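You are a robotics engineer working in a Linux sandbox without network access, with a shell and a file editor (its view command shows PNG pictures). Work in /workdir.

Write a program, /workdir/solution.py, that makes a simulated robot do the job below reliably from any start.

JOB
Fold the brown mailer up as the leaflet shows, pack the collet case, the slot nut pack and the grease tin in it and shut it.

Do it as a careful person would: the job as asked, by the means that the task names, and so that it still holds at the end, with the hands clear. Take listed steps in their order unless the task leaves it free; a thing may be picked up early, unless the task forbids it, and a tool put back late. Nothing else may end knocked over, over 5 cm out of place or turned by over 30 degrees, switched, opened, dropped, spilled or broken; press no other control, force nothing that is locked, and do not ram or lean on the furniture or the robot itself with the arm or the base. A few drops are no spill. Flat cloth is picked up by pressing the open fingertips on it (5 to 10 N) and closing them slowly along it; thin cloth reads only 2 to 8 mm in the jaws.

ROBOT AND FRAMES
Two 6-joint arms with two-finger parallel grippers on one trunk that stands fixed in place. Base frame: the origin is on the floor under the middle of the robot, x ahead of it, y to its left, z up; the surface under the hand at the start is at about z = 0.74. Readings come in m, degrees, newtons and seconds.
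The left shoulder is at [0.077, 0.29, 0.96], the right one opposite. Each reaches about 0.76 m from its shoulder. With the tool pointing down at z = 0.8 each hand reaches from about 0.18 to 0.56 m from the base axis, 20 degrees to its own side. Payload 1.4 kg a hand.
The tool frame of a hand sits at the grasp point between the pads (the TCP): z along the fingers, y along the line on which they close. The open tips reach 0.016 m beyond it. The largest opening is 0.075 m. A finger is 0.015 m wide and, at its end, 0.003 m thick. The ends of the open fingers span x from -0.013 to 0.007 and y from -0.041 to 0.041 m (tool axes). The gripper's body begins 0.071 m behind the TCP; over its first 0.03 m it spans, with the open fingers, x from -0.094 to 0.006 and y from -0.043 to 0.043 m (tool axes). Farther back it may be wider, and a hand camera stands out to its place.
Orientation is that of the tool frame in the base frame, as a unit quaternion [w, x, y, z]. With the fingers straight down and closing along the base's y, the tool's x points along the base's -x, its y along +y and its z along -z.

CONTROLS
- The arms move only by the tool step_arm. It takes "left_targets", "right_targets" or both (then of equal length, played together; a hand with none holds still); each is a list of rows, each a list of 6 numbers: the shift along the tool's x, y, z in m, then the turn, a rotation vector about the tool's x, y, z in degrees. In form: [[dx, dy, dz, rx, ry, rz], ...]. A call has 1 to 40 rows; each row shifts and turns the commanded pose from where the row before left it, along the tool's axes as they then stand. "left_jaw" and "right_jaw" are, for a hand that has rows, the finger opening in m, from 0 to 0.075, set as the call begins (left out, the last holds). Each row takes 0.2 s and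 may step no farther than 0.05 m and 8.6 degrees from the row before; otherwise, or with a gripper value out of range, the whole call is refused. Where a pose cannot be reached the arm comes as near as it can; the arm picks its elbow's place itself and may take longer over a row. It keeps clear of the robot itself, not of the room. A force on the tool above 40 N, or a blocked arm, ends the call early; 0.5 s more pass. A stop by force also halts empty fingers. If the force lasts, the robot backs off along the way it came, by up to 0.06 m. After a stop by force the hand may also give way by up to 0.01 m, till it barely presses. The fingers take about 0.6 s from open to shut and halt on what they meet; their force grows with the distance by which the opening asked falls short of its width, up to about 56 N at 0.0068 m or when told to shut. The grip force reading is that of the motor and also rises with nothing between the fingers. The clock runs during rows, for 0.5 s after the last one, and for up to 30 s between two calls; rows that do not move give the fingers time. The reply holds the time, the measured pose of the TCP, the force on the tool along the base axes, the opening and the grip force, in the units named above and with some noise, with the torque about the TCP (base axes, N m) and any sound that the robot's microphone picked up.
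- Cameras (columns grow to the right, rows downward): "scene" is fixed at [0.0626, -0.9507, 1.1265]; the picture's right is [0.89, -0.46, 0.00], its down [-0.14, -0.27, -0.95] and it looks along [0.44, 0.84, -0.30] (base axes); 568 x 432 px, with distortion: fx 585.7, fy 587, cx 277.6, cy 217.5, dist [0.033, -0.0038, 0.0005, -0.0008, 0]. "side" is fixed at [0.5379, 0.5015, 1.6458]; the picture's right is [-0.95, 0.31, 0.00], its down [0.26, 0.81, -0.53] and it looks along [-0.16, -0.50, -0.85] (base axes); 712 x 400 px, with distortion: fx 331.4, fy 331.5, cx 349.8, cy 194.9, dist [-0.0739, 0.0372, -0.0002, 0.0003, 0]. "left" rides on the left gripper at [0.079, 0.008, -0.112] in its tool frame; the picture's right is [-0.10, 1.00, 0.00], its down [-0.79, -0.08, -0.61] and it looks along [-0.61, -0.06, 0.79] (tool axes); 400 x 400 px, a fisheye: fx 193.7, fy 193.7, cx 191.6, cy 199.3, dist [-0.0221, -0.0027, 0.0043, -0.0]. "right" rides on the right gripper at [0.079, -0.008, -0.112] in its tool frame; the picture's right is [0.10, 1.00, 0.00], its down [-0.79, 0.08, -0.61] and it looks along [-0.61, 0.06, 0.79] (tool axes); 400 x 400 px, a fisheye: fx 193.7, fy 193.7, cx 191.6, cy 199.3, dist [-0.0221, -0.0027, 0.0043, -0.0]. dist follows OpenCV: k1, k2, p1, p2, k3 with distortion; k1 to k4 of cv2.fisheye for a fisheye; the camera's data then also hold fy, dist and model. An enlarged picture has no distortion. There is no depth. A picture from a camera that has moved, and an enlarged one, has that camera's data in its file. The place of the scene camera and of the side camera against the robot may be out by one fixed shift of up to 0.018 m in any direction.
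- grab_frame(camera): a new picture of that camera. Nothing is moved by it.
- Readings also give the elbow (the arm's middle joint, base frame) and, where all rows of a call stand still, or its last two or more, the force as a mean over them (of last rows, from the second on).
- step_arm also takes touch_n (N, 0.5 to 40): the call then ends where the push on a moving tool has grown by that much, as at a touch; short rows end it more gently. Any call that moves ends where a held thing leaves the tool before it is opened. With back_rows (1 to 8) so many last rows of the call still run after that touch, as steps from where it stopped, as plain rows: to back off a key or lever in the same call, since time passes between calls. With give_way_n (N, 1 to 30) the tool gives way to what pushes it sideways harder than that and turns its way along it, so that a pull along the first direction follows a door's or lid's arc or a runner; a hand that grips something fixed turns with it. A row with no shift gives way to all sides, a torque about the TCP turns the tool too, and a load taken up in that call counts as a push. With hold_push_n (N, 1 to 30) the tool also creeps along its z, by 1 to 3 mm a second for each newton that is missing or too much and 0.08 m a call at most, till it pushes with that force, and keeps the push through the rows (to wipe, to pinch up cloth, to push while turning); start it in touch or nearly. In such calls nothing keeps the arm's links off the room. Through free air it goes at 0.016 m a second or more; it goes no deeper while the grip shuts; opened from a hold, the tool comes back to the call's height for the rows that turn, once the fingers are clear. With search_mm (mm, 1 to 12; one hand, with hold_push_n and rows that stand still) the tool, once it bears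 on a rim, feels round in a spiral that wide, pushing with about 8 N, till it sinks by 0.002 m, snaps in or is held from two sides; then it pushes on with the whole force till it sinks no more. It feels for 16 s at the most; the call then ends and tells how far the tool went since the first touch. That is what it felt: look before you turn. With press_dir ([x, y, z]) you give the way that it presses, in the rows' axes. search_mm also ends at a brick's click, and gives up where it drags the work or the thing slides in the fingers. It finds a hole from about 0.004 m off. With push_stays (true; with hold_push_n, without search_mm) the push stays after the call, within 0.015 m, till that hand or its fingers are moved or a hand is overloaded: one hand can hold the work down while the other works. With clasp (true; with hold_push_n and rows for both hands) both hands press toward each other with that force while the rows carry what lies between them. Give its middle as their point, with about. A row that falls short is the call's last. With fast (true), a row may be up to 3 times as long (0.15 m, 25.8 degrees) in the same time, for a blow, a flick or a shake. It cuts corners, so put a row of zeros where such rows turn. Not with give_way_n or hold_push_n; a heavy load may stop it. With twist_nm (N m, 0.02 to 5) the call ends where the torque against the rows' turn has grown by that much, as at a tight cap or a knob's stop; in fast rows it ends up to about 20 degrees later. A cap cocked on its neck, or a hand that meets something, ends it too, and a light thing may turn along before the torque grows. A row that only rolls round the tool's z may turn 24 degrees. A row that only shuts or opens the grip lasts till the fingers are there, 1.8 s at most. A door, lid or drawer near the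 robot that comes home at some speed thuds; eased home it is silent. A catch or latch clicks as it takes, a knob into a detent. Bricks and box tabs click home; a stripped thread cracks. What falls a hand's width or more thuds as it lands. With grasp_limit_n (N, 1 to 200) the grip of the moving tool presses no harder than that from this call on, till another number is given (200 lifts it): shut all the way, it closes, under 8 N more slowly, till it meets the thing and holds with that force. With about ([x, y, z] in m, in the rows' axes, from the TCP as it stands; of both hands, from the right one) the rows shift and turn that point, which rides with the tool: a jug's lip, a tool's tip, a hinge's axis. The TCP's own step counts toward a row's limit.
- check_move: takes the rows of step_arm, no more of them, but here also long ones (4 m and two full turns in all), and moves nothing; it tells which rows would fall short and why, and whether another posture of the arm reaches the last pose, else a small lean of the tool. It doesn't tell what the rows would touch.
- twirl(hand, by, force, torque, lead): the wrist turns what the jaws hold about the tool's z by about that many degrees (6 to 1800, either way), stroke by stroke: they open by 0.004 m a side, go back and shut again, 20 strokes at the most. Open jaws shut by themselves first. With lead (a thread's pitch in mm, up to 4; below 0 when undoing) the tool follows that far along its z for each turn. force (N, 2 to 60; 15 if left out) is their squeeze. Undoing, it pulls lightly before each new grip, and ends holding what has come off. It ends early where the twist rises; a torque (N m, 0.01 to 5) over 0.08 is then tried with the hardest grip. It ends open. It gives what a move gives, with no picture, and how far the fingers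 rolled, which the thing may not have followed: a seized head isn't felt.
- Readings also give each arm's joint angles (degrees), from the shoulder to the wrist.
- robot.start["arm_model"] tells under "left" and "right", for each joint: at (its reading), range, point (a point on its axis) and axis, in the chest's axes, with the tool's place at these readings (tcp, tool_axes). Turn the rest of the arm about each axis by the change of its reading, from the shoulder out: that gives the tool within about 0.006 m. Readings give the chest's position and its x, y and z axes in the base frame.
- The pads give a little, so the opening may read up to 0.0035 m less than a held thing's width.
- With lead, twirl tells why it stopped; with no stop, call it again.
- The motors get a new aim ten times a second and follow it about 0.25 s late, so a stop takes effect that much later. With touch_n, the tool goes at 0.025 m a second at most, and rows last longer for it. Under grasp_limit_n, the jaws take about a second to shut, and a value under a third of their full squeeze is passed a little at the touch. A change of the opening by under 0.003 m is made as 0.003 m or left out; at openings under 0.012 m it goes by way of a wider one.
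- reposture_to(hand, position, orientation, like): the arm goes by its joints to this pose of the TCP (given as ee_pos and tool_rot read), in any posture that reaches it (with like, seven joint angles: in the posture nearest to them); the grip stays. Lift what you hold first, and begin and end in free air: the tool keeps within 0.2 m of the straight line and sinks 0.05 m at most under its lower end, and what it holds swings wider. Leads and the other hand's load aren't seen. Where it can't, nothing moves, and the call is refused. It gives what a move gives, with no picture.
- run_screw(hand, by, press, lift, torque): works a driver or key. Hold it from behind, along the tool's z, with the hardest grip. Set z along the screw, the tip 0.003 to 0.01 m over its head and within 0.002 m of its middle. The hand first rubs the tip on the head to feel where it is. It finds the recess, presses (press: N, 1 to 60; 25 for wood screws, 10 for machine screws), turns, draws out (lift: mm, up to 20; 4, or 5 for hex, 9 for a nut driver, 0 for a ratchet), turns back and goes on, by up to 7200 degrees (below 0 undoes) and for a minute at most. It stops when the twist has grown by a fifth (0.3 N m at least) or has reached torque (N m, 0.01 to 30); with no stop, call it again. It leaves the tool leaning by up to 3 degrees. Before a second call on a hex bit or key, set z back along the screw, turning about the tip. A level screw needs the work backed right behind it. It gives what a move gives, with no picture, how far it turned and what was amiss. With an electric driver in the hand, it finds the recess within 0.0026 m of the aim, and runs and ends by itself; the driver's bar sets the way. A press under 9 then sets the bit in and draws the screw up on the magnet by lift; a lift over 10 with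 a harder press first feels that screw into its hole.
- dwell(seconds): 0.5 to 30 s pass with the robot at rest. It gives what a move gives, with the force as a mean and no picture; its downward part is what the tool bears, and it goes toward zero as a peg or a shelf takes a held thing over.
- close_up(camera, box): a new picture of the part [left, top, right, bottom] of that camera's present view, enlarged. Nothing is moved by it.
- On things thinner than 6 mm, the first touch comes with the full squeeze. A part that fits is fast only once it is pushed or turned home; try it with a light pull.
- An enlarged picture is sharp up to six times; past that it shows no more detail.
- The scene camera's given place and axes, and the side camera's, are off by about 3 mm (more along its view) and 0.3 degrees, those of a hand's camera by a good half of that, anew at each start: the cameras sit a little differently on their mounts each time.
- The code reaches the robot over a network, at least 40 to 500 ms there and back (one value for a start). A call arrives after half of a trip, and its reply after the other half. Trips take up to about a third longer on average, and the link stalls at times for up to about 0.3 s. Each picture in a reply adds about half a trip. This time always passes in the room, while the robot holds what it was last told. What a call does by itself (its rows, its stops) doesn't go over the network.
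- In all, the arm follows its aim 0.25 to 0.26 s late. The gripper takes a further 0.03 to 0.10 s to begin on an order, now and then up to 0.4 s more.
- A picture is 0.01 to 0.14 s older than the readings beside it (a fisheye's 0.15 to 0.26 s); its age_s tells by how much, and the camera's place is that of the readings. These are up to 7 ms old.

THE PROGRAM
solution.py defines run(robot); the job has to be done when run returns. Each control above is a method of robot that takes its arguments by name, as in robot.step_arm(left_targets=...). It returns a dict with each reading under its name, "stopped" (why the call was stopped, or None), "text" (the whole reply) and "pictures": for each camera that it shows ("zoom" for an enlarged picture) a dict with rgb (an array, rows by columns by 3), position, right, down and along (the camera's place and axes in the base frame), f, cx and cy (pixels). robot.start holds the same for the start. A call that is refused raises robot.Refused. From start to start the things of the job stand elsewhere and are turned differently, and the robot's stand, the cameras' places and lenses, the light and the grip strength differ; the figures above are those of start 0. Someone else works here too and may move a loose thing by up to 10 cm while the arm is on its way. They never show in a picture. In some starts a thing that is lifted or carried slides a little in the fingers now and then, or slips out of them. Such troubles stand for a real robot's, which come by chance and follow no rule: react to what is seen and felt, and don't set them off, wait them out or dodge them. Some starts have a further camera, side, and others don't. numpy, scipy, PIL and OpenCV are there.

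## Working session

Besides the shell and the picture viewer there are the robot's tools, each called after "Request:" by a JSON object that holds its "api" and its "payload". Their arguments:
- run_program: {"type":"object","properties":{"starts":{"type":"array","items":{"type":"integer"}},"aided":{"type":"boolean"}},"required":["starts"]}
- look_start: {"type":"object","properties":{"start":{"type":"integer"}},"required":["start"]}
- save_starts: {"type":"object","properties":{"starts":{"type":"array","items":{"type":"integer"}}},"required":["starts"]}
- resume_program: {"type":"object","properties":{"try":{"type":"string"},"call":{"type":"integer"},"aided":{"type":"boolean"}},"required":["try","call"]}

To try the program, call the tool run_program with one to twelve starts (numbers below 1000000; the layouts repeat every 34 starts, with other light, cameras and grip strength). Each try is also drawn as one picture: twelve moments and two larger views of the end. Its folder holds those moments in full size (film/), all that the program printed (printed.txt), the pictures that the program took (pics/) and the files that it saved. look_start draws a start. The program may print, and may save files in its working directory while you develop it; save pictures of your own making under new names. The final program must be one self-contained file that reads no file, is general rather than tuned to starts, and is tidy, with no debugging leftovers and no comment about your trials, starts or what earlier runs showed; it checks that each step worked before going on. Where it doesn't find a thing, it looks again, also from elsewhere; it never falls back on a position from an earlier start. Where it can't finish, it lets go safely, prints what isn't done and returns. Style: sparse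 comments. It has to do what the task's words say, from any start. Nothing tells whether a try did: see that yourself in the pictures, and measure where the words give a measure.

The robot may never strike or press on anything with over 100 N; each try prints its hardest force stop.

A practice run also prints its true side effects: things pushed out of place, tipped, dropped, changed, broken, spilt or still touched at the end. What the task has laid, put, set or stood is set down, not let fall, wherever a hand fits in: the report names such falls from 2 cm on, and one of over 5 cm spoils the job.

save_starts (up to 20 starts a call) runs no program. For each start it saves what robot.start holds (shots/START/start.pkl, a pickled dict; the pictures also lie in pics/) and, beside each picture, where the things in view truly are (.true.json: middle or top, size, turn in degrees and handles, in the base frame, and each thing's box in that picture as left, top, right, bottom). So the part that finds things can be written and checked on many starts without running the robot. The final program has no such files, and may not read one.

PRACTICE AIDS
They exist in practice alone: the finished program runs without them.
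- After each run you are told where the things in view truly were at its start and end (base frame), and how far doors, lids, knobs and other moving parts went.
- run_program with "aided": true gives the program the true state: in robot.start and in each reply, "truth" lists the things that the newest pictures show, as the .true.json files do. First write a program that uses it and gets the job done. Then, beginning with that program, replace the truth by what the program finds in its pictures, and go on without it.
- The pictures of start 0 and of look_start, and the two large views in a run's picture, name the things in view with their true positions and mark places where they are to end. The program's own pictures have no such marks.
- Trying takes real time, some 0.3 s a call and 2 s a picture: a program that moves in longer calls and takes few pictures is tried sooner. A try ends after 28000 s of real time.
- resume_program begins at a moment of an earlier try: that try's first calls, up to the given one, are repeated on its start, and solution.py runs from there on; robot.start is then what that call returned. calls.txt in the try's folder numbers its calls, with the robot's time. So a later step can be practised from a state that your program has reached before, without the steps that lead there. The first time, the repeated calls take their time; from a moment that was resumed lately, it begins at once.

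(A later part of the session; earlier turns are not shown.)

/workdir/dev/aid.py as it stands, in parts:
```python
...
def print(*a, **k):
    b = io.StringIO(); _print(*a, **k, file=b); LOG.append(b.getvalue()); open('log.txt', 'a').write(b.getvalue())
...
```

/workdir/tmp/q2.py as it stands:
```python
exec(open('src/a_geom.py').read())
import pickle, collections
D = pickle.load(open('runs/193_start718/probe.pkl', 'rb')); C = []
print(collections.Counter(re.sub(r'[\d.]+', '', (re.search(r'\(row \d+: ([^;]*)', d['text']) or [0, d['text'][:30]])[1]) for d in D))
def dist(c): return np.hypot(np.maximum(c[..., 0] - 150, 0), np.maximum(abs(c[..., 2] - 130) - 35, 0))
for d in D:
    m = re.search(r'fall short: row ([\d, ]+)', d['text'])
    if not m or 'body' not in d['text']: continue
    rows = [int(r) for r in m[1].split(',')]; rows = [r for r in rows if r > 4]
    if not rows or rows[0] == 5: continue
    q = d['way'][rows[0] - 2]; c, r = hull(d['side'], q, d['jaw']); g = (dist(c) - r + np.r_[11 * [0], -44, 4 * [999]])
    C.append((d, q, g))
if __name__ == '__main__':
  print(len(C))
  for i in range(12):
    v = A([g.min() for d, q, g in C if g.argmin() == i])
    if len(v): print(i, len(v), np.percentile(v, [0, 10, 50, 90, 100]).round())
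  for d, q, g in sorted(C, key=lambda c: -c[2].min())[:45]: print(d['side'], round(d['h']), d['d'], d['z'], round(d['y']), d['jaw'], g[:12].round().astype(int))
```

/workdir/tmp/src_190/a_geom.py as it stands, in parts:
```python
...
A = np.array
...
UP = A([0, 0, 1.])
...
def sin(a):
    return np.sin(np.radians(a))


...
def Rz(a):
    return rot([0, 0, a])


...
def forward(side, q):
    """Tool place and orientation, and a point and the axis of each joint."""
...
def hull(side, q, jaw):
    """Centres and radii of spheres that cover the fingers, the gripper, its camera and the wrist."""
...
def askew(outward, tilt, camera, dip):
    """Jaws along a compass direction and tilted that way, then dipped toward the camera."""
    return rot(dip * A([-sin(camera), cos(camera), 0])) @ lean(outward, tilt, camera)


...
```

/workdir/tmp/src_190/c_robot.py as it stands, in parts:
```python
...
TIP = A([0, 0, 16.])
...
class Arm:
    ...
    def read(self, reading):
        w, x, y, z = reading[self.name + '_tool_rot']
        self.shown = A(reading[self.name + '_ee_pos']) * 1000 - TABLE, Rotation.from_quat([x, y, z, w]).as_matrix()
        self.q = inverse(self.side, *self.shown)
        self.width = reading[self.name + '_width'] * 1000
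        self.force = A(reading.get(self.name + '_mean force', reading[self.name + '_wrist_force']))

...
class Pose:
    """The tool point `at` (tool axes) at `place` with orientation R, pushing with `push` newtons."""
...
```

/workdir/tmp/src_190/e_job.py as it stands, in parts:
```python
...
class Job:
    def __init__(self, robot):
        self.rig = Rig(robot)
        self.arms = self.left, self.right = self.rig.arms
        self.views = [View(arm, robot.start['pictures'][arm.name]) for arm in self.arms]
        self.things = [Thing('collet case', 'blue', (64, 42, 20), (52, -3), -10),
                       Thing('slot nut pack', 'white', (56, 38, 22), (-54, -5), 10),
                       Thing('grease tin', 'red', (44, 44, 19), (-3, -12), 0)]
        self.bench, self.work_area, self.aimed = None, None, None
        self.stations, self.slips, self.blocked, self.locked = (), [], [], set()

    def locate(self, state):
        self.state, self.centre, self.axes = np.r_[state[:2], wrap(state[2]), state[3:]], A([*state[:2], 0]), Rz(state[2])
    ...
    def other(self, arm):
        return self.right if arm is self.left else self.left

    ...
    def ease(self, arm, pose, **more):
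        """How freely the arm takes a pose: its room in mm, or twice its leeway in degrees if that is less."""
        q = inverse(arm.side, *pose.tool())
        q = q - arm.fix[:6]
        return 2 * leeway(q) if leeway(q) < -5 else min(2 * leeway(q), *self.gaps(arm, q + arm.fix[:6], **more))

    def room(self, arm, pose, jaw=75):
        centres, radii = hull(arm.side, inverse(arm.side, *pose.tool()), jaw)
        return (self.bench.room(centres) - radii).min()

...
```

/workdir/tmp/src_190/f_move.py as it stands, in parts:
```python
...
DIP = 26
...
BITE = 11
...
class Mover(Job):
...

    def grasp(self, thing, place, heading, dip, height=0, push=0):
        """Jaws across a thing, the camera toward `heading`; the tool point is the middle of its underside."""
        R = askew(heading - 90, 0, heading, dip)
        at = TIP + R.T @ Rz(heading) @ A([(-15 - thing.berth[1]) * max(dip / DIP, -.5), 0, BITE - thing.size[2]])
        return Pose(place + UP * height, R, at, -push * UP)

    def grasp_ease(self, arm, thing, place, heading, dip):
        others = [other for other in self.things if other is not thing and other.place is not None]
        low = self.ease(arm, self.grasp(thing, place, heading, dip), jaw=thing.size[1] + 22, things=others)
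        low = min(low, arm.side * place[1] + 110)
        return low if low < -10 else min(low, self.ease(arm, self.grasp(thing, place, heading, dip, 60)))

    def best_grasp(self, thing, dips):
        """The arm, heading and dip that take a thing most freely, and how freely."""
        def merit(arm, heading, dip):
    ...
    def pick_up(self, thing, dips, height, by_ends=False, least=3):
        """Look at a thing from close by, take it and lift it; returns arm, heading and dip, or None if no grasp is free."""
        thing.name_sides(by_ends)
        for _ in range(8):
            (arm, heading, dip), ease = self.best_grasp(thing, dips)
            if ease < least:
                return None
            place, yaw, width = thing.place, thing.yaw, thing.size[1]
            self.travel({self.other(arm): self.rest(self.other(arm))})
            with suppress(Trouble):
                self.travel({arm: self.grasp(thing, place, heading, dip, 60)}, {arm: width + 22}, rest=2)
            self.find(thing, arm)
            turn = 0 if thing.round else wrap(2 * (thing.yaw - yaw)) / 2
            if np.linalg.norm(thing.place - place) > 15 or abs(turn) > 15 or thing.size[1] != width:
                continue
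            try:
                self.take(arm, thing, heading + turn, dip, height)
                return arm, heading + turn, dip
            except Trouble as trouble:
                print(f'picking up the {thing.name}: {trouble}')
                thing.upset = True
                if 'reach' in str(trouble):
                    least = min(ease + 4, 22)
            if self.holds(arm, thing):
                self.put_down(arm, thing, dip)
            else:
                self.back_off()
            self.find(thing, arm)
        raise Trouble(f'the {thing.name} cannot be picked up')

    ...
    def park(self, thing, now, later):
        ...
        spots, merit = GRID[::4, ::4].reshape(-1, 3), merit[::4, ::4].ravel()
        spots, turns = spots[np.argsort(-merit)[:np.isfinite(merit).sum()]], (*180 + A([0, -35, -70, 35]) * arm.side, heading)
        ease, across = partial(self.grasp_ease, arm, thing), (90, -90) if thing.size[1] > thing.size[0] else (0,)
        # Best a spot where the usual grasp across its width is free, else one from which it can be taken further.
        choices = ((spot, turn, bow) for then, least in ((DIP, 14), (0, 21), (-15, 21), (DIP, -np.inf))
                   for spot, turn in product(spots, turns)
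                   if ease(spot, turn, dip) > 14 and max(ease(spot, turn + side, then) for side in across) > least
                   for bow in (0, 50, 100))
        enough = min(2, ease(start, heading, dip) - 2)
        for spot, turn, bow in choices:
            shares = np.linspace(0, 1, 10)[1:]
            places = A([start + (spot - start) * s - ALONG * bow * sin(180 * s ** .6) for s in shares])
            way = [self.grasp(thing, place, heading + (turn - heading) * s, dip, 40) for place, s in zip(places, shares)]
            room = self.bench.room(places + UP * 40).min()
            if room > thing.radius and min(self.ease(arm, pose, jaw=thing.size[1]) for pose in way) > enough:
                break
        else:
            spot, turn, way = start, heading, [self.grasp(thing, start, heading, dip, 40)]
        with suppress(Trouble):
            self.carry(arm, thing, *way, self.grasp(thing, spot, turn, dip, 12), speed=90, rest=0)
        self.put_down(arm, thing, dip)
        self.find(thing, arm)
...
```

```bash
cd /workdir && cat > tmp/q4.py <<'E'
exec(open('tmp/q2.py').read().split("if __name__")[0])
np.set_printoptions(precision=0, suppress=True, linewidth=200)
def show(d, q, g):
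    c, r = hull(d['side'], q, d['jaw']); p, R = forward(d['side'], q)[:2]; tip = p + R @ (0, 0, 16)
    print(d['side'], round(d['h']), d['d'], d['z'], round(d['y']), d['jaw'], 'tip', tip[[0, 2]], 'f', c[0, [0, 2]], c[5, [0, 2]], 'cam', c[10, [0, 2]], 'min', g.argmin(), round(g.min()), 'cam gap', round(g[10]))
for z in (0, 22, 40, 60):
  for d, q, g in sorted([c for c in C if c[0]['d'] <= -25 and c[0]['z'] == z and abs(c[0]['y']) < 440], key=lambda c: (c[0]['d'], abs(c[0]['h'] - 180)))[:: 1 if z < 30 else 2]: show(d, q, g)
E
python3 tmp/q4.py
```

```text
Counter({"the arm would meet the robot's body": 296, 'every row is in reach': 124})
-1 183 -40 0 -432 66.0 tip [134.   8.] f [136.  13.] [140.  13.] cam [161. 166.] min 10 -15 cam gap -15
-1 194 -40 0 -370 66.0 tip [146.   8.] f [142.  13.] [158.  13.] cam [174. 166.] min 10 -2 cam gap -2
-1 195 -40 0 -427 66.0 tip [144.   8.] f [139.  13.] [156.  13.] cam [172. 166.] min 10 -4 cam gap -4
-1 196 -40 0 -377 66.0 tip [146.   8.] f [141.  13.] [159.  13.] cam [174. 166.] min 10 -2 cam gap -2
-1 196 -40 0 -216 44.0 tip [141.   8.] f [139.  13.] [151.  13.] cam [169. 166.] min 10 -7 cam gap -7
1 151 -40 0 238 66.0 tip [161.   8.] f [180.  13.] [149.  13.] cam [189. 166.] min 10 13 cam gap 13
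-1 248 -40 0 -367 44.0 tip [191.   8.] f [172.  13.] [212.  13.] cam [208. 166.] min 11 7 cam gap 32
1 260 -40 0 250 66.0 tip [213.   8.] f [181.  13.] [246.  13.] cam [209. 166.] min 11 4 cam gap 33
1 79 -40 0 186 66.0 tip [235.   8.] f [266.  13.] [202.  13.] cam [237. 166.] min 11 -19 cam gap 61
1 62 -40 0 280 66.0 tip [262.   8.] f [289.  13.] [231.  13.] cam [256. 166.] min 11 -26 cam gap 80
1 202 -33 0 364 66.0 tip [159.   8.] f [149.  13.] [174.  13.] cam [163. 168.] min 10 -13 cam gap -13
1 204 -33 0 266 44.0 tip [156.   8.] f [150.  13.] [168.  13.] cam [160. 168.] min 10 -16 cam gap -16
-1 210 -33 0 -428 66.0 tip [169.   8.] f [155.  13.] [188.  13.] cam [179. 168.] min 10 3 cam gap 3
1 214 -33 0 344 66.0 tip [171.   8.] f [155.  13.] [192.  13.] cam [173. 168.] min 10 -3 cam gap -3
1 222 -33 0 252 66.0 tip [181.   8.] f [161.  13.] [206.  13.] cam [181. 168.] min 10 5 cam gap 5
-1 134 -33 0 -398 44.0 tip [166.   8.] f [184.  13.] [152.  13.] cam [165. 168.] min 10 -10 cam gap -10
-1 227 -33 0 -190 66.0 tip [184.   8.] f [162.  13.] [210.  13.] cam [194. 168.] min 10 18 cam gap 18
1 234 -33 0 278 66.0 tip [188.   8.] f [164.  13.] [217.  13.] cam [186. 168.] min 10 10 cam gap 10
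1 122 -33 0 344 44.0 tip [186.   8.] f [206.  13.] [169.  13.] cam [196. 168.] min 11 15 cam gap 20
-1 121 -33 0 -127 66.0 tip [193.   8.] f [223.  13.] [167.  13.] cam [190. 168.] min 10 14 cam gap 14
-1 242 -33 0 -272 66.0 tip [198.   8.] f [171.  13.] [229.  13.] cam [209. 168.] min 11 21 cam gap 33
1 117 -33 0 270 66.0 tip [198.   8.] f [229.  13.] [170.  13.] cam [209. 168.] min 11 21 cam gap 33
1 248 -33 0 163 44.0 tip [193.   8.] f [174.  13.] [215.  13.] cam [188. 168.] min 11 5 cam gap 12
1 93 -33 0 406 66.0 tip [220.   8.] f [253.  13.] [187.  13.] cam [228. 168.] min 11 -4 cam gap 52
1 268 -33 0 323 66.0 tip [220.   8.] f [187.  13.] [253.  13.] cam [212. 168.] min 11 -7 cam gap 36
-1 273 -33 0 -170 66.0 tip [225.   8.] f [192.  13.] [258.  13.] cam [233. 168.] min 11 -11 cam gap 57
-1 274 -33 0 -369 66.0 tip [225.   8.] f [192.  13.] [258.  13.] cam [232. 168.] min 11 -12 cam gap 56
-1 275 -33 0 -133 66.0 tip [227.   8.] f [194.  13.] [260.  13.] cam [235. 168.] min 11 -12 cam gap 59
-1 276 -33 0 -216 66.0 tip [230.   8.] f [197.  13.] [262.  13.] cam [237. 168.] min 11 -13 cam gap 61
1 83 -33 0 249 66.0 tip [230.   8.] f [262.  13.] [197.  13.] cam [237. 168.] min 11 -15 cam gap 61
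-1 283 -33 0 -248 44.0 tip [230.   8.] f [207.  13.] [250.  13.] cam [236. 168.] min 11 -26 cam gap 60
1 72 -33 0 146 66.0 tip [245.   8.] f [275.  13.] [212.  13.] cam [250. 168.] min 11 -21 cam gap 74
1 293 -33 0 384 44.0 tip [232.   8.] f [210.  13.] [251.  13.] cam [222. 168.] min 11 -42 cam gap 46
1 211 -25 0 204 66.0 tip [174.   8.] f [159.  13.] [193.  13.] cam [157. 167.] min 10 -19 cam gap -19
1 145 -25 0 233 66.0 tip [179.   8.] f [200.  13.] [162.  13.] cam [171. 167.] min 10 -5 cam gap -5
-1 222 -25 0 -404 66.0 tip [184.   8.] f [164.  13.] [207.  13.] cam [178. 167.] min 10 2 cam gap 2
-1 234 -25 0 -261 66.0 tip [196.   8.] f [171.  13.] [224.  13.] cam [194. 167.] min 10 18 cam gap 18
-1 239 -25 0 -154 44.0 tip [191.   8.] f [173.  13.] [211.  13.] cam [190. 167.] min 11 13 cam gap 14
1 245 -25 0 215 44.0 tip [196.   8.] f [177.  13.] [217.  13.] cam [182. 167.] min 10 6 cam gap 6
1 260 -25 0 369 44.0 tip [205.   8.] f [184.  13.] [227.  13.] cam [195. 167.] min 11 -8 cam gap 19
-1 99 -25 0 -392 66.0 tip [215.   8.] f [248.  13.] [183.  13.] cam [205. 167.] min 11 1 cam gap 29
-1 262 -25 0 -329 44.0 tip [205.   8.] f [184.  13.] [227.  13.] cam [211. 167.] min 11 -11 cam gap 35
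1 94 -25 0 294 66.0 tip [218.   8.] f [251.  13.] [185.  13.] cam [224. 167.] min 11 -5 cam gap 48
1 272 -25 0 385 44.0 tip [212.   8.] f [190.  13.] [234.  13.] cam [205. 167.] min 11 -21 cam gap 29
-1 74 -25 0 -292 66.0 tip [245.   8.] f [276.  13.] [212.  13.] cam [241. 167.] min 11 -12 cam gap 65
-1 286 -25 0 -325 66.0 tip [247.   8.] f [215.  13.] [278.  13.] cam [259. 167.] min 11 -11 cam gap 83
-1 290 -25 0 -155 44.0 tip [244.   8.] f [223.  13.] [264.  13.] cam [257. 167.] min 11 -20 cam gap 81
1 174 -40 22 428 66.0 tip [156.  30.] f [164.  35.] [157.  35.] cam [184. 188.] min 10 15 cam gap 15
1 196 -40 22 365 44.0 tip [159.  30.] f [156.  35.] [169.  35.] cam [182. 188.] min 10 13 cam gap 13
-1 139 -40 22 -161 44.0 tip [171.  30.] f [189.  35.] [159.  35.] cam [186. 188.] min 10 16 cam gap 16
-1 234 -40 22 -148 66.0 tip [188.  30.] f [164.  35.] [217.  35.] cam [210. 188.] min 11 31 cam gap 39
1 249 -40 22 209 66.0 tip [203.  30.] f [173.  35.] [235.  35.] cam [205. 188.] min 11 17 cam gap 33
-1 254 -40 22 -235 66.0 tip [208.  30.] f [177.  35.] [241.  35.] cam [223. 188.] min 11 11 cam gap 50
-1 88 -40 22 -408 44.0 tip [200.  30.] f [222.  35.] [178.  35.] cam [191. 188.] min 11 -35 cam gap 21
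-1 82 -40 22 -199 66.0 tip [232.  30.] f [264.  35.] [199.  35.] cam [221. 188.] min 11 -14 cam gap 48
1 80 -40 22 236 66.0 tip [237.  30.] f [269.  35.] [204.  35.] cam [241. 188.] min 11 -13 cam gap 68
1 288 -40 22 423 66.0 tip [215.  30.] f [182.  35.] [245.  35.] cam [199. 188.] min 11 -53 cam gap 28
1 167 -33 22 170 44.0 tip [159.  30.] f [167.  35.] [157.  35.] cam [168. 190.] min 10 5 cam gap 5
-1 203 -33 22 -124 44.0 tip [164.  30.] f [158.  35.] [175.  35.] cam [174. 190.] min 10 8 cam gap 8
-1 210 -33 22 -366 66.0 tip [174.  30.] f [160.  35.] [193.  35.] cam [184. 190.] min 10 16 cam gap 16
1 149 -33 22 440 44.0 tip [171.  30.] f [186.  35.] [163.  35.] cam [182. 190.] min 10 14 cam gap 14
1 138 -33 22 381 66.0 tip [184.  30.] f [208.  35.] [164.  35.] cam [194. 190.] min 10 25 cam gap 25
1 137 -33 22 163 44.0 tip [174.  30.] f [191.  35.] [161.  35.] cam [184. 190.] min 10 16 cam gap 16
-1 251 -33 22 -136 44.0 tip [198.  30.] f [178.  35.] [220.  35.] cam [208. 190.] min 11 5 cam gap 37
1 257 -33 22 311 66.0 tip [210.  30.] f [179.  35.] [243.  35.] cam [204. 190.] min 11 5 cam gap 34
1 257 -33 22 213 66.0 tip [210.  30.] f [179.  35.] [243.  35.] cam [204. 190.] min 11 5 cam gap 34
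-1 101 -33 22 -334 66.0 tip [213.  30.] f [246.  35.] [181.  35.] cam [206. 190.] min 11 4 cam gap 36
-1 89 -33 22 -369 66.0 tip [222.  30.] f [255.  35.] [189.  35.] cam [214. 190.] min 11 -10 cam gap 43
1 272 -33 22 258 66.0 tip [225.  30.] f [192.  35.] [258.  35.] cam [217. 190.] min 11 -8 cam gap 45
1 162 -25 22 169 66.0 tip [171.  30.] f [184.  35.] [163.  35.] cam [160. 189.] min 10 0 cam gap 0
-1 150 -25 22 -207 66.0 tip [179.  30.] f [198.  35.] [164.  35.] cam [162. 189.] min 10 1 cam gap 1
-1 149 -25 22 -345 66.0 tip [179.  30.] f [198.  35.] [164.  35.] cam [162. 189.] min 10 1 cam gap 1
1 148 -25 22 183 44.0 tip [171.  30.] f [185.  35.] [162.  35.] cam [163. 189.] min 10 1 cam gap 1
1 132 -25 22 131 66.0 tip [189.  30.] f [215.  35.] [166.  35.] cam [184. 189.] min 10 16 cam gap 16
-1 242 -25 22 -389 44.0 tip [193.  30.] f [175.  35.] [214.  35.] cam [193. 189.] min 11 10 cam gap 24
-1 96 -25 22 -398 66.0 tip [218.  30.] f [251.  35.] [185.  35.] cam [208. 189.] min 11 -1 cam gap 37
-1 272 -25 22 -290 66.0 tip [225.  30.] f [192.  35.] [258.  35.] cam [233. 189.] min 11 -8 cam gap 61
1 80 -25 22 414 66.0 tip [240.  30.] f [272.  35.] [207.  35.] cam [250. 189.] min 11 -7 cam gap 77
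-1 78 -25 22 -291 66.0 tip [242.  30.] f [274.  35.] [209.  35.] cam [238. 189.] min 11 -9 cam gap 65
1 294 -25 22 421 66.0 tip [229.  30.] f [198.  35.] [259.  35.] cam [228. 189.] min 11 -41 cam gap 56
1 178 -40 40 268 66.0 tip [166.  48.] f [171.  53.] [169.  53.] cam [193. 206.] min 10 34 cam gap 34
1 153 -40 40 396 44.0 tip [176.  48.] f [190.  53.] [170.  53.] cam [204. 206.] min 5 39 cam gap 41
1 130 -40 40 230 66.0 tip [191.  48.] f [219.  53.] [168.  53.] cam [214. 206.] min 5 38 cam gap 50
1 119 -40 40 310 66.0 tip [196.  48.] f [226.  53.] [169.  53.] cam [216. 206.] min 11 26 cam gap 51
-1 90 -40 40 -379 66.0 tip [220.  48.] f [253.  53.] [187.  53.] cam [212. 206.] min 11 -10 cam gap 48
-1 170 -33 40 -402 44.0 tip [166.  48.] f [173.  53.] [166.  53.] cam [172. 208.] min 10 22 cam gap 22
1 160 -33 40 404 66.0 tip [164.  48.] f [179.  53.] [155.  53.] cam [173. 208.] min 10 23 cam gap 23
-1 127 -33 40 -338 66.0 tip [193.  48.] f [222.  53.] [169.  53.] cam [191. 208.] min 11 31 cam gap 33
1 281 -33 40 253 44.0 tip [230.  48.] f [207.  53.] [251.  53.] cam [221. 208.] min 11 -21 cam gap 57
1 299 -33 40 305 44.0 tip [262.  48.] f [241.  53.] [279.  53.] cam [251. 208.] min 11 -24 cam gap 84
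-1 203 -25 40 -179 66.0 tip [181.  48.] f [171.  53.] [196.  53.] cam [171. 207.] min 10 21 cam gap 21
1 133 -25 40 228 44.0 tip [184.  48.] f [201.  53.] [169.  53.] cam [179. 207.] min 11 22 cam gap 25
-1 230 -25 40 -440 66.0 tip [193.  48.] f [170.  53.] [220.  53.] cam [190. 207.] min 11 27 cam gap 32
1 105 -25 40 198 66.0 tip [213.  48.] f [245.  53.] [182.  53.] cam [217. 207.] min 11 9 cam gap 53
1 103 -25 40 126 66.0 tip [213.  48.] f [246.  53.] [181.  53.] cam [217. 207.] min 11 6 cam gap 53
-1 267 -25 40 -259 44.0 tip [208.  48.] f [186.  53.] [230.  53.] cam [215. 207.] min 11 -17 cam gap 51
1 91 -25 40 232 66.0 tip [220.  48.] f [253.  53.] [187.  53.] cam [228. 207.] min 11 -9 cam gap 63
1 67 -25 40 163 44.0 tip [252.  48.] f [271.  53.] [231.  53.] cam [265. 207.] min 11 -17 cam gap 97
-1 299 -25 40 -314 66.0 tip [269.  48.] f [239.  53.] [297.  53.] cam [284. 207.] min 11 -8 cam gap 114
-1 187 -40 60 -192 66.0 tip [171.  68.] f [171.  73.] [179.  73.] cam [199. 226.] min 0 23 cam gap 52
1 161 -40 60 155 66.0 tip [179.  68.] f [193.  73.] [172.  73.] cam [207. 226.] min 5 23 cam gap 57
1 203 -40 60 178 66.0 tip [181.  68.] f [172.  73.] [198.  73.] cam [203. 226.] min 0 24 cam gap 55
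-1 208 -40 60 -145 44.0 tip [179.  68.] f [172.  73.] [193.  73.] cam [206. 226.] min 0 23 cam gap 57
1 120 -40 60 135 44.0 tip [188.  68.] f [209.  73.] [171.  73.] cam [209. 226.] min 11 21 cam gap 58
1 264 -40 60 277 66.0 tip [215.  68.] f [183.  73.] [248.  73.] cam [210. 226.] min 11 -3 cam gap 59
-1 71 -40 60 -329 66.0 tip [257.  68.] f [287.  73.] [225.  73.] cam [241. 226.] min 11 -13 cam gap 83
1 195 -33 60 433 44.0 tip [161.  68.] f [159.  73.] [170.  73.] cam [166. 228.] min 0 16 cam gap 39
-1 136 -33 60 -226 66.0 tip [191.  68.] f [216.  73.] [171.  73.] cam [191. 228.] min 5 22 cam gap 49
-1 239 -33 60 -176 66.0 tip [196.  68.] f [169.  73.] [226.  73.] cam [206. 228.] min 0 21 cam gap 58
-1 246 -33 60 -224 66.0 tip [201.  68.] f [172.  73.] [232.  73.] cam [211. 228.] min 11 16 cam gap 61
1 101 -33 60 392 66.0 tip [210.  68.] f [243.  73.] [179.  73.] cam [220. 228.] min 11 3 cam gap 68
1 271 -33 60 387 66.0 tip [217.  68.] f [184.  73.] [250.  73.] cam [209. 228.] min 11 -15 cam gap 60
-1 283 -33 60 -278 44.0 tip [235.  68.] f [212.  73.] [255.  73.] cam [241. 228.] min 11 -21 cam gap 84
1 60 -33 60 254 44.0 tip [264.  68.] f [282.  73.] [244.  73.] cam [268. 228.] min 11 -22 cam gap 107
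1 159 -25 60 371 66.0 tip [171.  68.] f [186.  73.] [162.  73.] cam [160. 227.] min 5 17 cam gap 37
1 142 -25 60 302 44.0 tip [181.  68.] f [197.  73.] [170.  73.] cam [174. 227.] min 5 21 cam gap 41
1 124 -25 60 228 66.0 tip [196.  68.] f [225.  73.] [170.  73.] cam [194. 227.] min 5 21 cam gap 50
-1 107 -25 60 -185 66.0 tip [205.  68.] f [238.  73.] [175.  73.] cam [193. 227.] min 11 5 cam gap 50
1 270 -25 60 311 44.0 tip [210.  68.] f [188.  73.] [232.  73.] cam [202. 227.] min 11 -18 cam gap 55
1 90 -25 60 223 66.0 tip [222.  68.] f [255.  73.] [189.  73.] cam [231. 227.] min 11 -7 cam gap 76
1 83 -25 60 387 66.0 tip [235.  68.] f [267.  73.] [202.  73.] cam [245. 227.] min 11 -7 cam gap 87
1 76 -25 60 147 66.0 tip [247.  68.] f [279.  73.] [215.  73.] cam [259. 227.] min 11 -6 cam gap 99
```

```bash
cd /workdir && python3 - <<'E'
import re
p='src/f_move.py'; s=open(p).read()
s=s.replace('''        """Jaws across a thing, the camera toward `heading`; the tool point is the middle of its underside."""
        R = askew(heading - 90, 0, heading, dip)
        at = TIP + R.T @ Rz(heading) @ A([(-15 - thing.berth[1]) * max(dip / DIP, -.5), 0, BITE - thing.size[2]])
        return Pose(place + UP * height, R, at, -push * UP)

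    def grasp_ease(self, arm, thing, place, heading, dip):
        others = [other for other in self.things if other is not thing and other.place is not None]
        low = self.ease(arm, self.grasp(thing, place, heading, dip), jaw=thing.size[1] + 22, things=others)
        low = min(low, arm.side * place[1] + 110)
''','''        """Jaws across a thing, the camera toward `heading`; the tool point is the middle of its underside."""
        R = askew(heading - 90, 0, heading, dip)
        at = TIP + R.T @ Rz(heading) @ A([(-15 - thing.berth[1]) * max(dip / DIP, -.5), 0, BITE - thing.size[2]])
        # A hand that leans back, to reach under the mounting plate, comes and goes along its fingers.
        return Pose(place + Rz(heading) @ (sin(min(dip, 0)), 0, 1) * height, R, at)

    def grasp_ease(self, arm, thing, place, heading, dip):
        pose = self.grasp(thing, place, heading, dip)
        if any(np.linalg.norm(place - old.place) < 12 and abs(pose.R - old.R).max() < .1 for old in self.refused[arm]):
            return -np.inf
        others = [other for other in self.things if other is not thing and other.place is not None]
        low = min(self.ease(arm, pose, jaw=thing.size[1] + 22, things=others), arm.side * place[1] + 110)
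''')
s=s.replace("def grasp(self, thing, place, heading, dip, height=0, push=0):","def grasp(self, thing, place, heading, dip, height=0):")
s=s.replace('''                if 'reach' in str(trouble):
                    least = min(ease + 4, 22)
''','''                if 'reach' in str(trouble):
                    self.refused[arm].append(self.grasp(thing, place, heading + turn, dip))
                    least = min(ease + 4, 22)
''')
s=s.replace("room = self.bench.room(places + UP * 40).min()","room = self.bench.room(A([pose.place for pose in way])).min()")
open(p,'w').write(s)
p='src/e_job.py'; s=open(p).read()
s=s.replace("""        self.stations, self.slips, self.blocked, self.locked = (), [], [], set()
""","""        self.stations, self.slips, self.blocked, self.locked = (), [], [], set()
        self.refused = {arm: [] for arm in self.arms}
""")
open(p,'w').write(s)
E
grep -n "self.grasp(" src/*.py | cut -c1-170; diff -r src tmp/src_190 | head -70; cat tmp/er.py | head -30; cat tmp/pb.py
```

```text
src/f_move.py:84:        pose = self.grasp(thing, place, heading, dip)
src/f_move.py:89:        return low if low < -10 else min(low, self.ease(arm, self.grasp(thing, place, heading, dip, 60)))
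src/f_move.py:114:        rig.move(arm, self.grasp(thing, place, heading, dip, 22), speed=60, rest=1)
src/f_move.py:123:        rig.move(arm, self.grasp(thing, place, heading, dip), speed=30)
src/f_move.py:128:        self.carry(arm, thing, self.grasp(thing, place, heading, dip, height), speed=60)
src/f_move.py:140:                self.travel({arm: self.grasp(thing, place, heading, dip, 60)}, {arm: width + 22}, rest=2)
src/f_move.py:152:                    self.refused[arm].append(self.grasp(thing, place, heading + turn, dip))
src/f_move.py:163:        at, (p, R) = self.grasp(thing, UP, 0, dip).at, arm.pose(arm.goal)
src/f_move.py:198:            way = [self.grasp(thing, place, heading + (turn - heading) * s, dip, 40) for place, s in zip(places, shares)]
src/f_move.py:203:            spot, turn, way = start, heading, [self.grasp(thing, start, heading, dip, 40)]
src/f_move.py:205:            self.carry(arm, thing, *way, self.grasp(thing, spot, turn, dip, 12), speed=90, rest=0)
src/h_pack.py:10:        return Pose(place, R, self.grasp(thing, place, 0, DIP).at, -push * UP)
diff -r src/e_job.py tmp/src_190/e_job.py
27d26
<         self.refused = {arm: [] for arm in self.arms}
diff -r src/f_move.py tmp/src_190/f_move.py
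76c76
<     def grasp(self, thing, place, heading, dip, height=0):
---
>     def grasp(self, thing, place, heading, dip, height=0, push=0):
80,81c80
<         # A hand that leans back, to reach under the mounting plate, comes and goes along its fingers.
<         return Pose(place + Rz(heading) @ (sin(min(dip, 0)), 0, 1) * height, R, at)
---
>         return Pose(place + UP * height, R, at, -push * UP)
84,86d82
<         pose = self.grasp(thing, place, heading, dip)
<         if any(np.linalg.norm(place - old.place) < 12 and abs(pose.R - old.R).max() < .1 for old in self.refused[arm]):
<             return -np.inf
88c84,85
<         low = min(self.ease(arm, pose, jaw=thing.size[1] + 22, things=others), arm.side * place[1] + 110)
---
>         low = self.ease(arm, self.grasp(thing, place, heading, dip), jaw=thing.size[1] + 22, things=others)
>         low = min(low, arm.side * place[1] + 110)
152d148
<                     self.refused[arm].append(self.grasp(thing, place, heading + turn, dip))
199c195
<             room = self.bench.room(A([pose.place for pose in way])).min()
---
>             room = self.bench.room(places + UP * 40).min()
import glob, pickle, re, sys, json
import numpy as np
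exec(''.join(open(f).read() for f in sorted(glob.glob('src/*.py'))))
np.set_printoptions(precision=0, suppress=True, linewidth=200)
def load(run, tag='b'):
    d = pickle.load(open(f'runs/{run}/state_{tag}.pkl', 'rb')); job = Closer.__new__(Closer)
    job.bench = Bench.__new__(Bench); job.bench.__dict__.update(d['bench']); job.arms = []
    for v in d['arms']: a = Arm.__new__(Arm); a.__dict__.update(v); job.arms.append(a)
    job.left, job.right = job.arms; job.locate(d['rest']['state']); job.choose_stations(); return job
if __name__ == '__main__':
    job = load('177_start637'); b = job.bench
    print('wall', b.wall, 'left', b.left, 'near', b.near, [s.goal for s in job.stations])
    job.locate(np.r_[379, 69, -90, job.state[3:]]); L = job.left
    for v in (100, 118, 135, 150, 160):
        for u in (-165, -108):
            q = inverse(1, *job.hook(L, u, v).tool()); c, r = hull(1, q, 75); g = b.room(c) - r
            print(v, u, 'room', g.min().round(), 'sphere', g.argmin(), c[g.argmin()], 'last4', g[-4:], c[-4:].ravel())
exec(open('tmp/pa.py').read().split("if __name__ == '__main__':\n    print(len")[0])
import time, copy
from multiprocessing import Pool
def old_park(self, thing, now, later):
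    for least in (3, -10):
        for by_ends in (False, True):
            thing.name_sides(by_ends)
            (arm, heading, dip), ease = self.best_grasp(thing, DIPS)
            if ease >= least: break
        else: continue
        break
    else: return f'reach {ease:.0f}'
    start, apart = thing.place, np.full(now.shape, 130.)
    for other in self.things:
        if other is not thing and other.place is not None:
            apart = np.minimum(apart, np.linalg.norm(GRID - other.place, axis=2))
    merit = np.minimum(later, 75) + apart / 3 - np.linalg.norm(GRID - start, axis=2) / 25
    merit += np.minimum(self.bench.room(GRID), 130) / 6
    merit[(now < thing.radius + 18) | (apart < 85) | ~self.bench.on_table(GRID, thing.radius + 15)] = -np.inf
    spots, merit = GRID[::4, ::4].reshape(-1, 3), merit[::4, ::4].ravel()
    order = np.argsort(-merit)[:np.isfinite(merit).sum()]
    choices = ((spot, turn, bow) for spot in spots[order] for turn in 180 + A([0, -35, -70, 35]) * arm.side
               if min(self.grasp_ease(arm, thing, spot, turn, d) for d in (dip, DIP)) > 14 for bow in (0, 50, 100))
    n = 0
    for spot, turn, bow in choices:
        n += 1
        shares = np.linspace(0, 1, 10)[1:]
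        places = A([start + (spot - start) * s - ALONG * bow * sin(180 * s ** .6) for s in shares])
        way = [self.grasp(thing, place, heading + (turn - heading) * s, dip, 40) for place, s in zip(places, shares)]
        room = self.bench.room(places + UP * 40).min()
        if room > thing.radius and min(self.ease(arm, pose, jaw=thing.size[1]) for pose in way) > 2:
            thing.place, thing.yaw = spot, turn
            return None
    return f'noroom {arm.name} h{heading:.0f} d{dip} e{ease:.0f} ends{by_ends} n{n}'
def chain(job, t, park):
    for i in range(4):
        t.name_sides(False)
        if job.best_grasp(t, (DIP,))[1] >= 3: return f'ok{i}'
        r = park(job, t, job.work_area, job.work_area)
        if r: return r
    return 'loop'
def case(seed):
    rng = np.random.default_rng(seed); k = seed % 34; job = loadw(k); i = rng.integers(3); t = job.things[i]
    for o in job.things[:i]: o.place = job.centre + job.axes @ (*o.berth, 0)
    while True:
        p = t.place + Rz(rng.uniform(0, 360)) @ ALONG * rng.uniform(40, 100)
        if job.bench.on_table(p, t.radius + 10) and job.bench.room(p) > t.radius + 5 and all(np.linalg.norm(o.place - p) > o.radius + t.radius for o in job.things if o is not t) and (abs((p - job.centre) @ job.axes)[:2] > (95 + t.radius, 56 + t.radius)).any(): break
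    t.place = p; return job, t, k
def one(seed):
    job, t, k = case(seed); p, yaw = t.place, t.yaw; t0 = time.time()
    return seed, k, t.name[:4], p[:2], round(yaw % 180), chain(job, t, old_park), round(time.time() - t0, 1)
if __name__ == '__main__':
    from collections import Counter
    with Pool(int(sys.argv[2])) as P: R = P.map(one, range(int(sys.argv[1])), 4)
    print(Counter(r[5].split()[0] for r in R))
    for r in R:
        if not r[5].startswith('ok'): print(*r)
```

```bash
cd /workdir && sed -i 's/enough = min(2, ease(start, heading, dip) - 2)/enough = np.clip(ease(start, heading, dip) - 2, -15, 2)/' src/f_move.py && sed -i 's/job.left, job.right = job.arms; job.locate/job.left, job.right = job.arms; job.refused = {a: [] for a in job.arms}; job.locate/' tmp/er.py && (time timeout 560 python3 tmp/pd.py 0 3000) 2>&1 | tail -25; bash dev/b.sh dev/x12.py
```

```text
Counter({'ok0': 2624, 'ok1': 366, 'reach': 7, 'ok2': 3}) slowest 1.7
249 11 grea [735. 277.] 180 reach 0.1
1133 11 grea [729. 287.] 180 reach 0.1
1847 11 grea [732. 277.] 180 reach 0.1
2221 11 grea [739. 288.] 180 reach 0.1
744 30 grea [714. 219.] 0 reach 0.1
2002 30 grea [716. 252.] 0 reach 0.1
2648 30 slot [ 707. -157.] 165 reach 0.0

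real	1m0.990s
user	1m57.541s
sys	0m1.989s
ok
```

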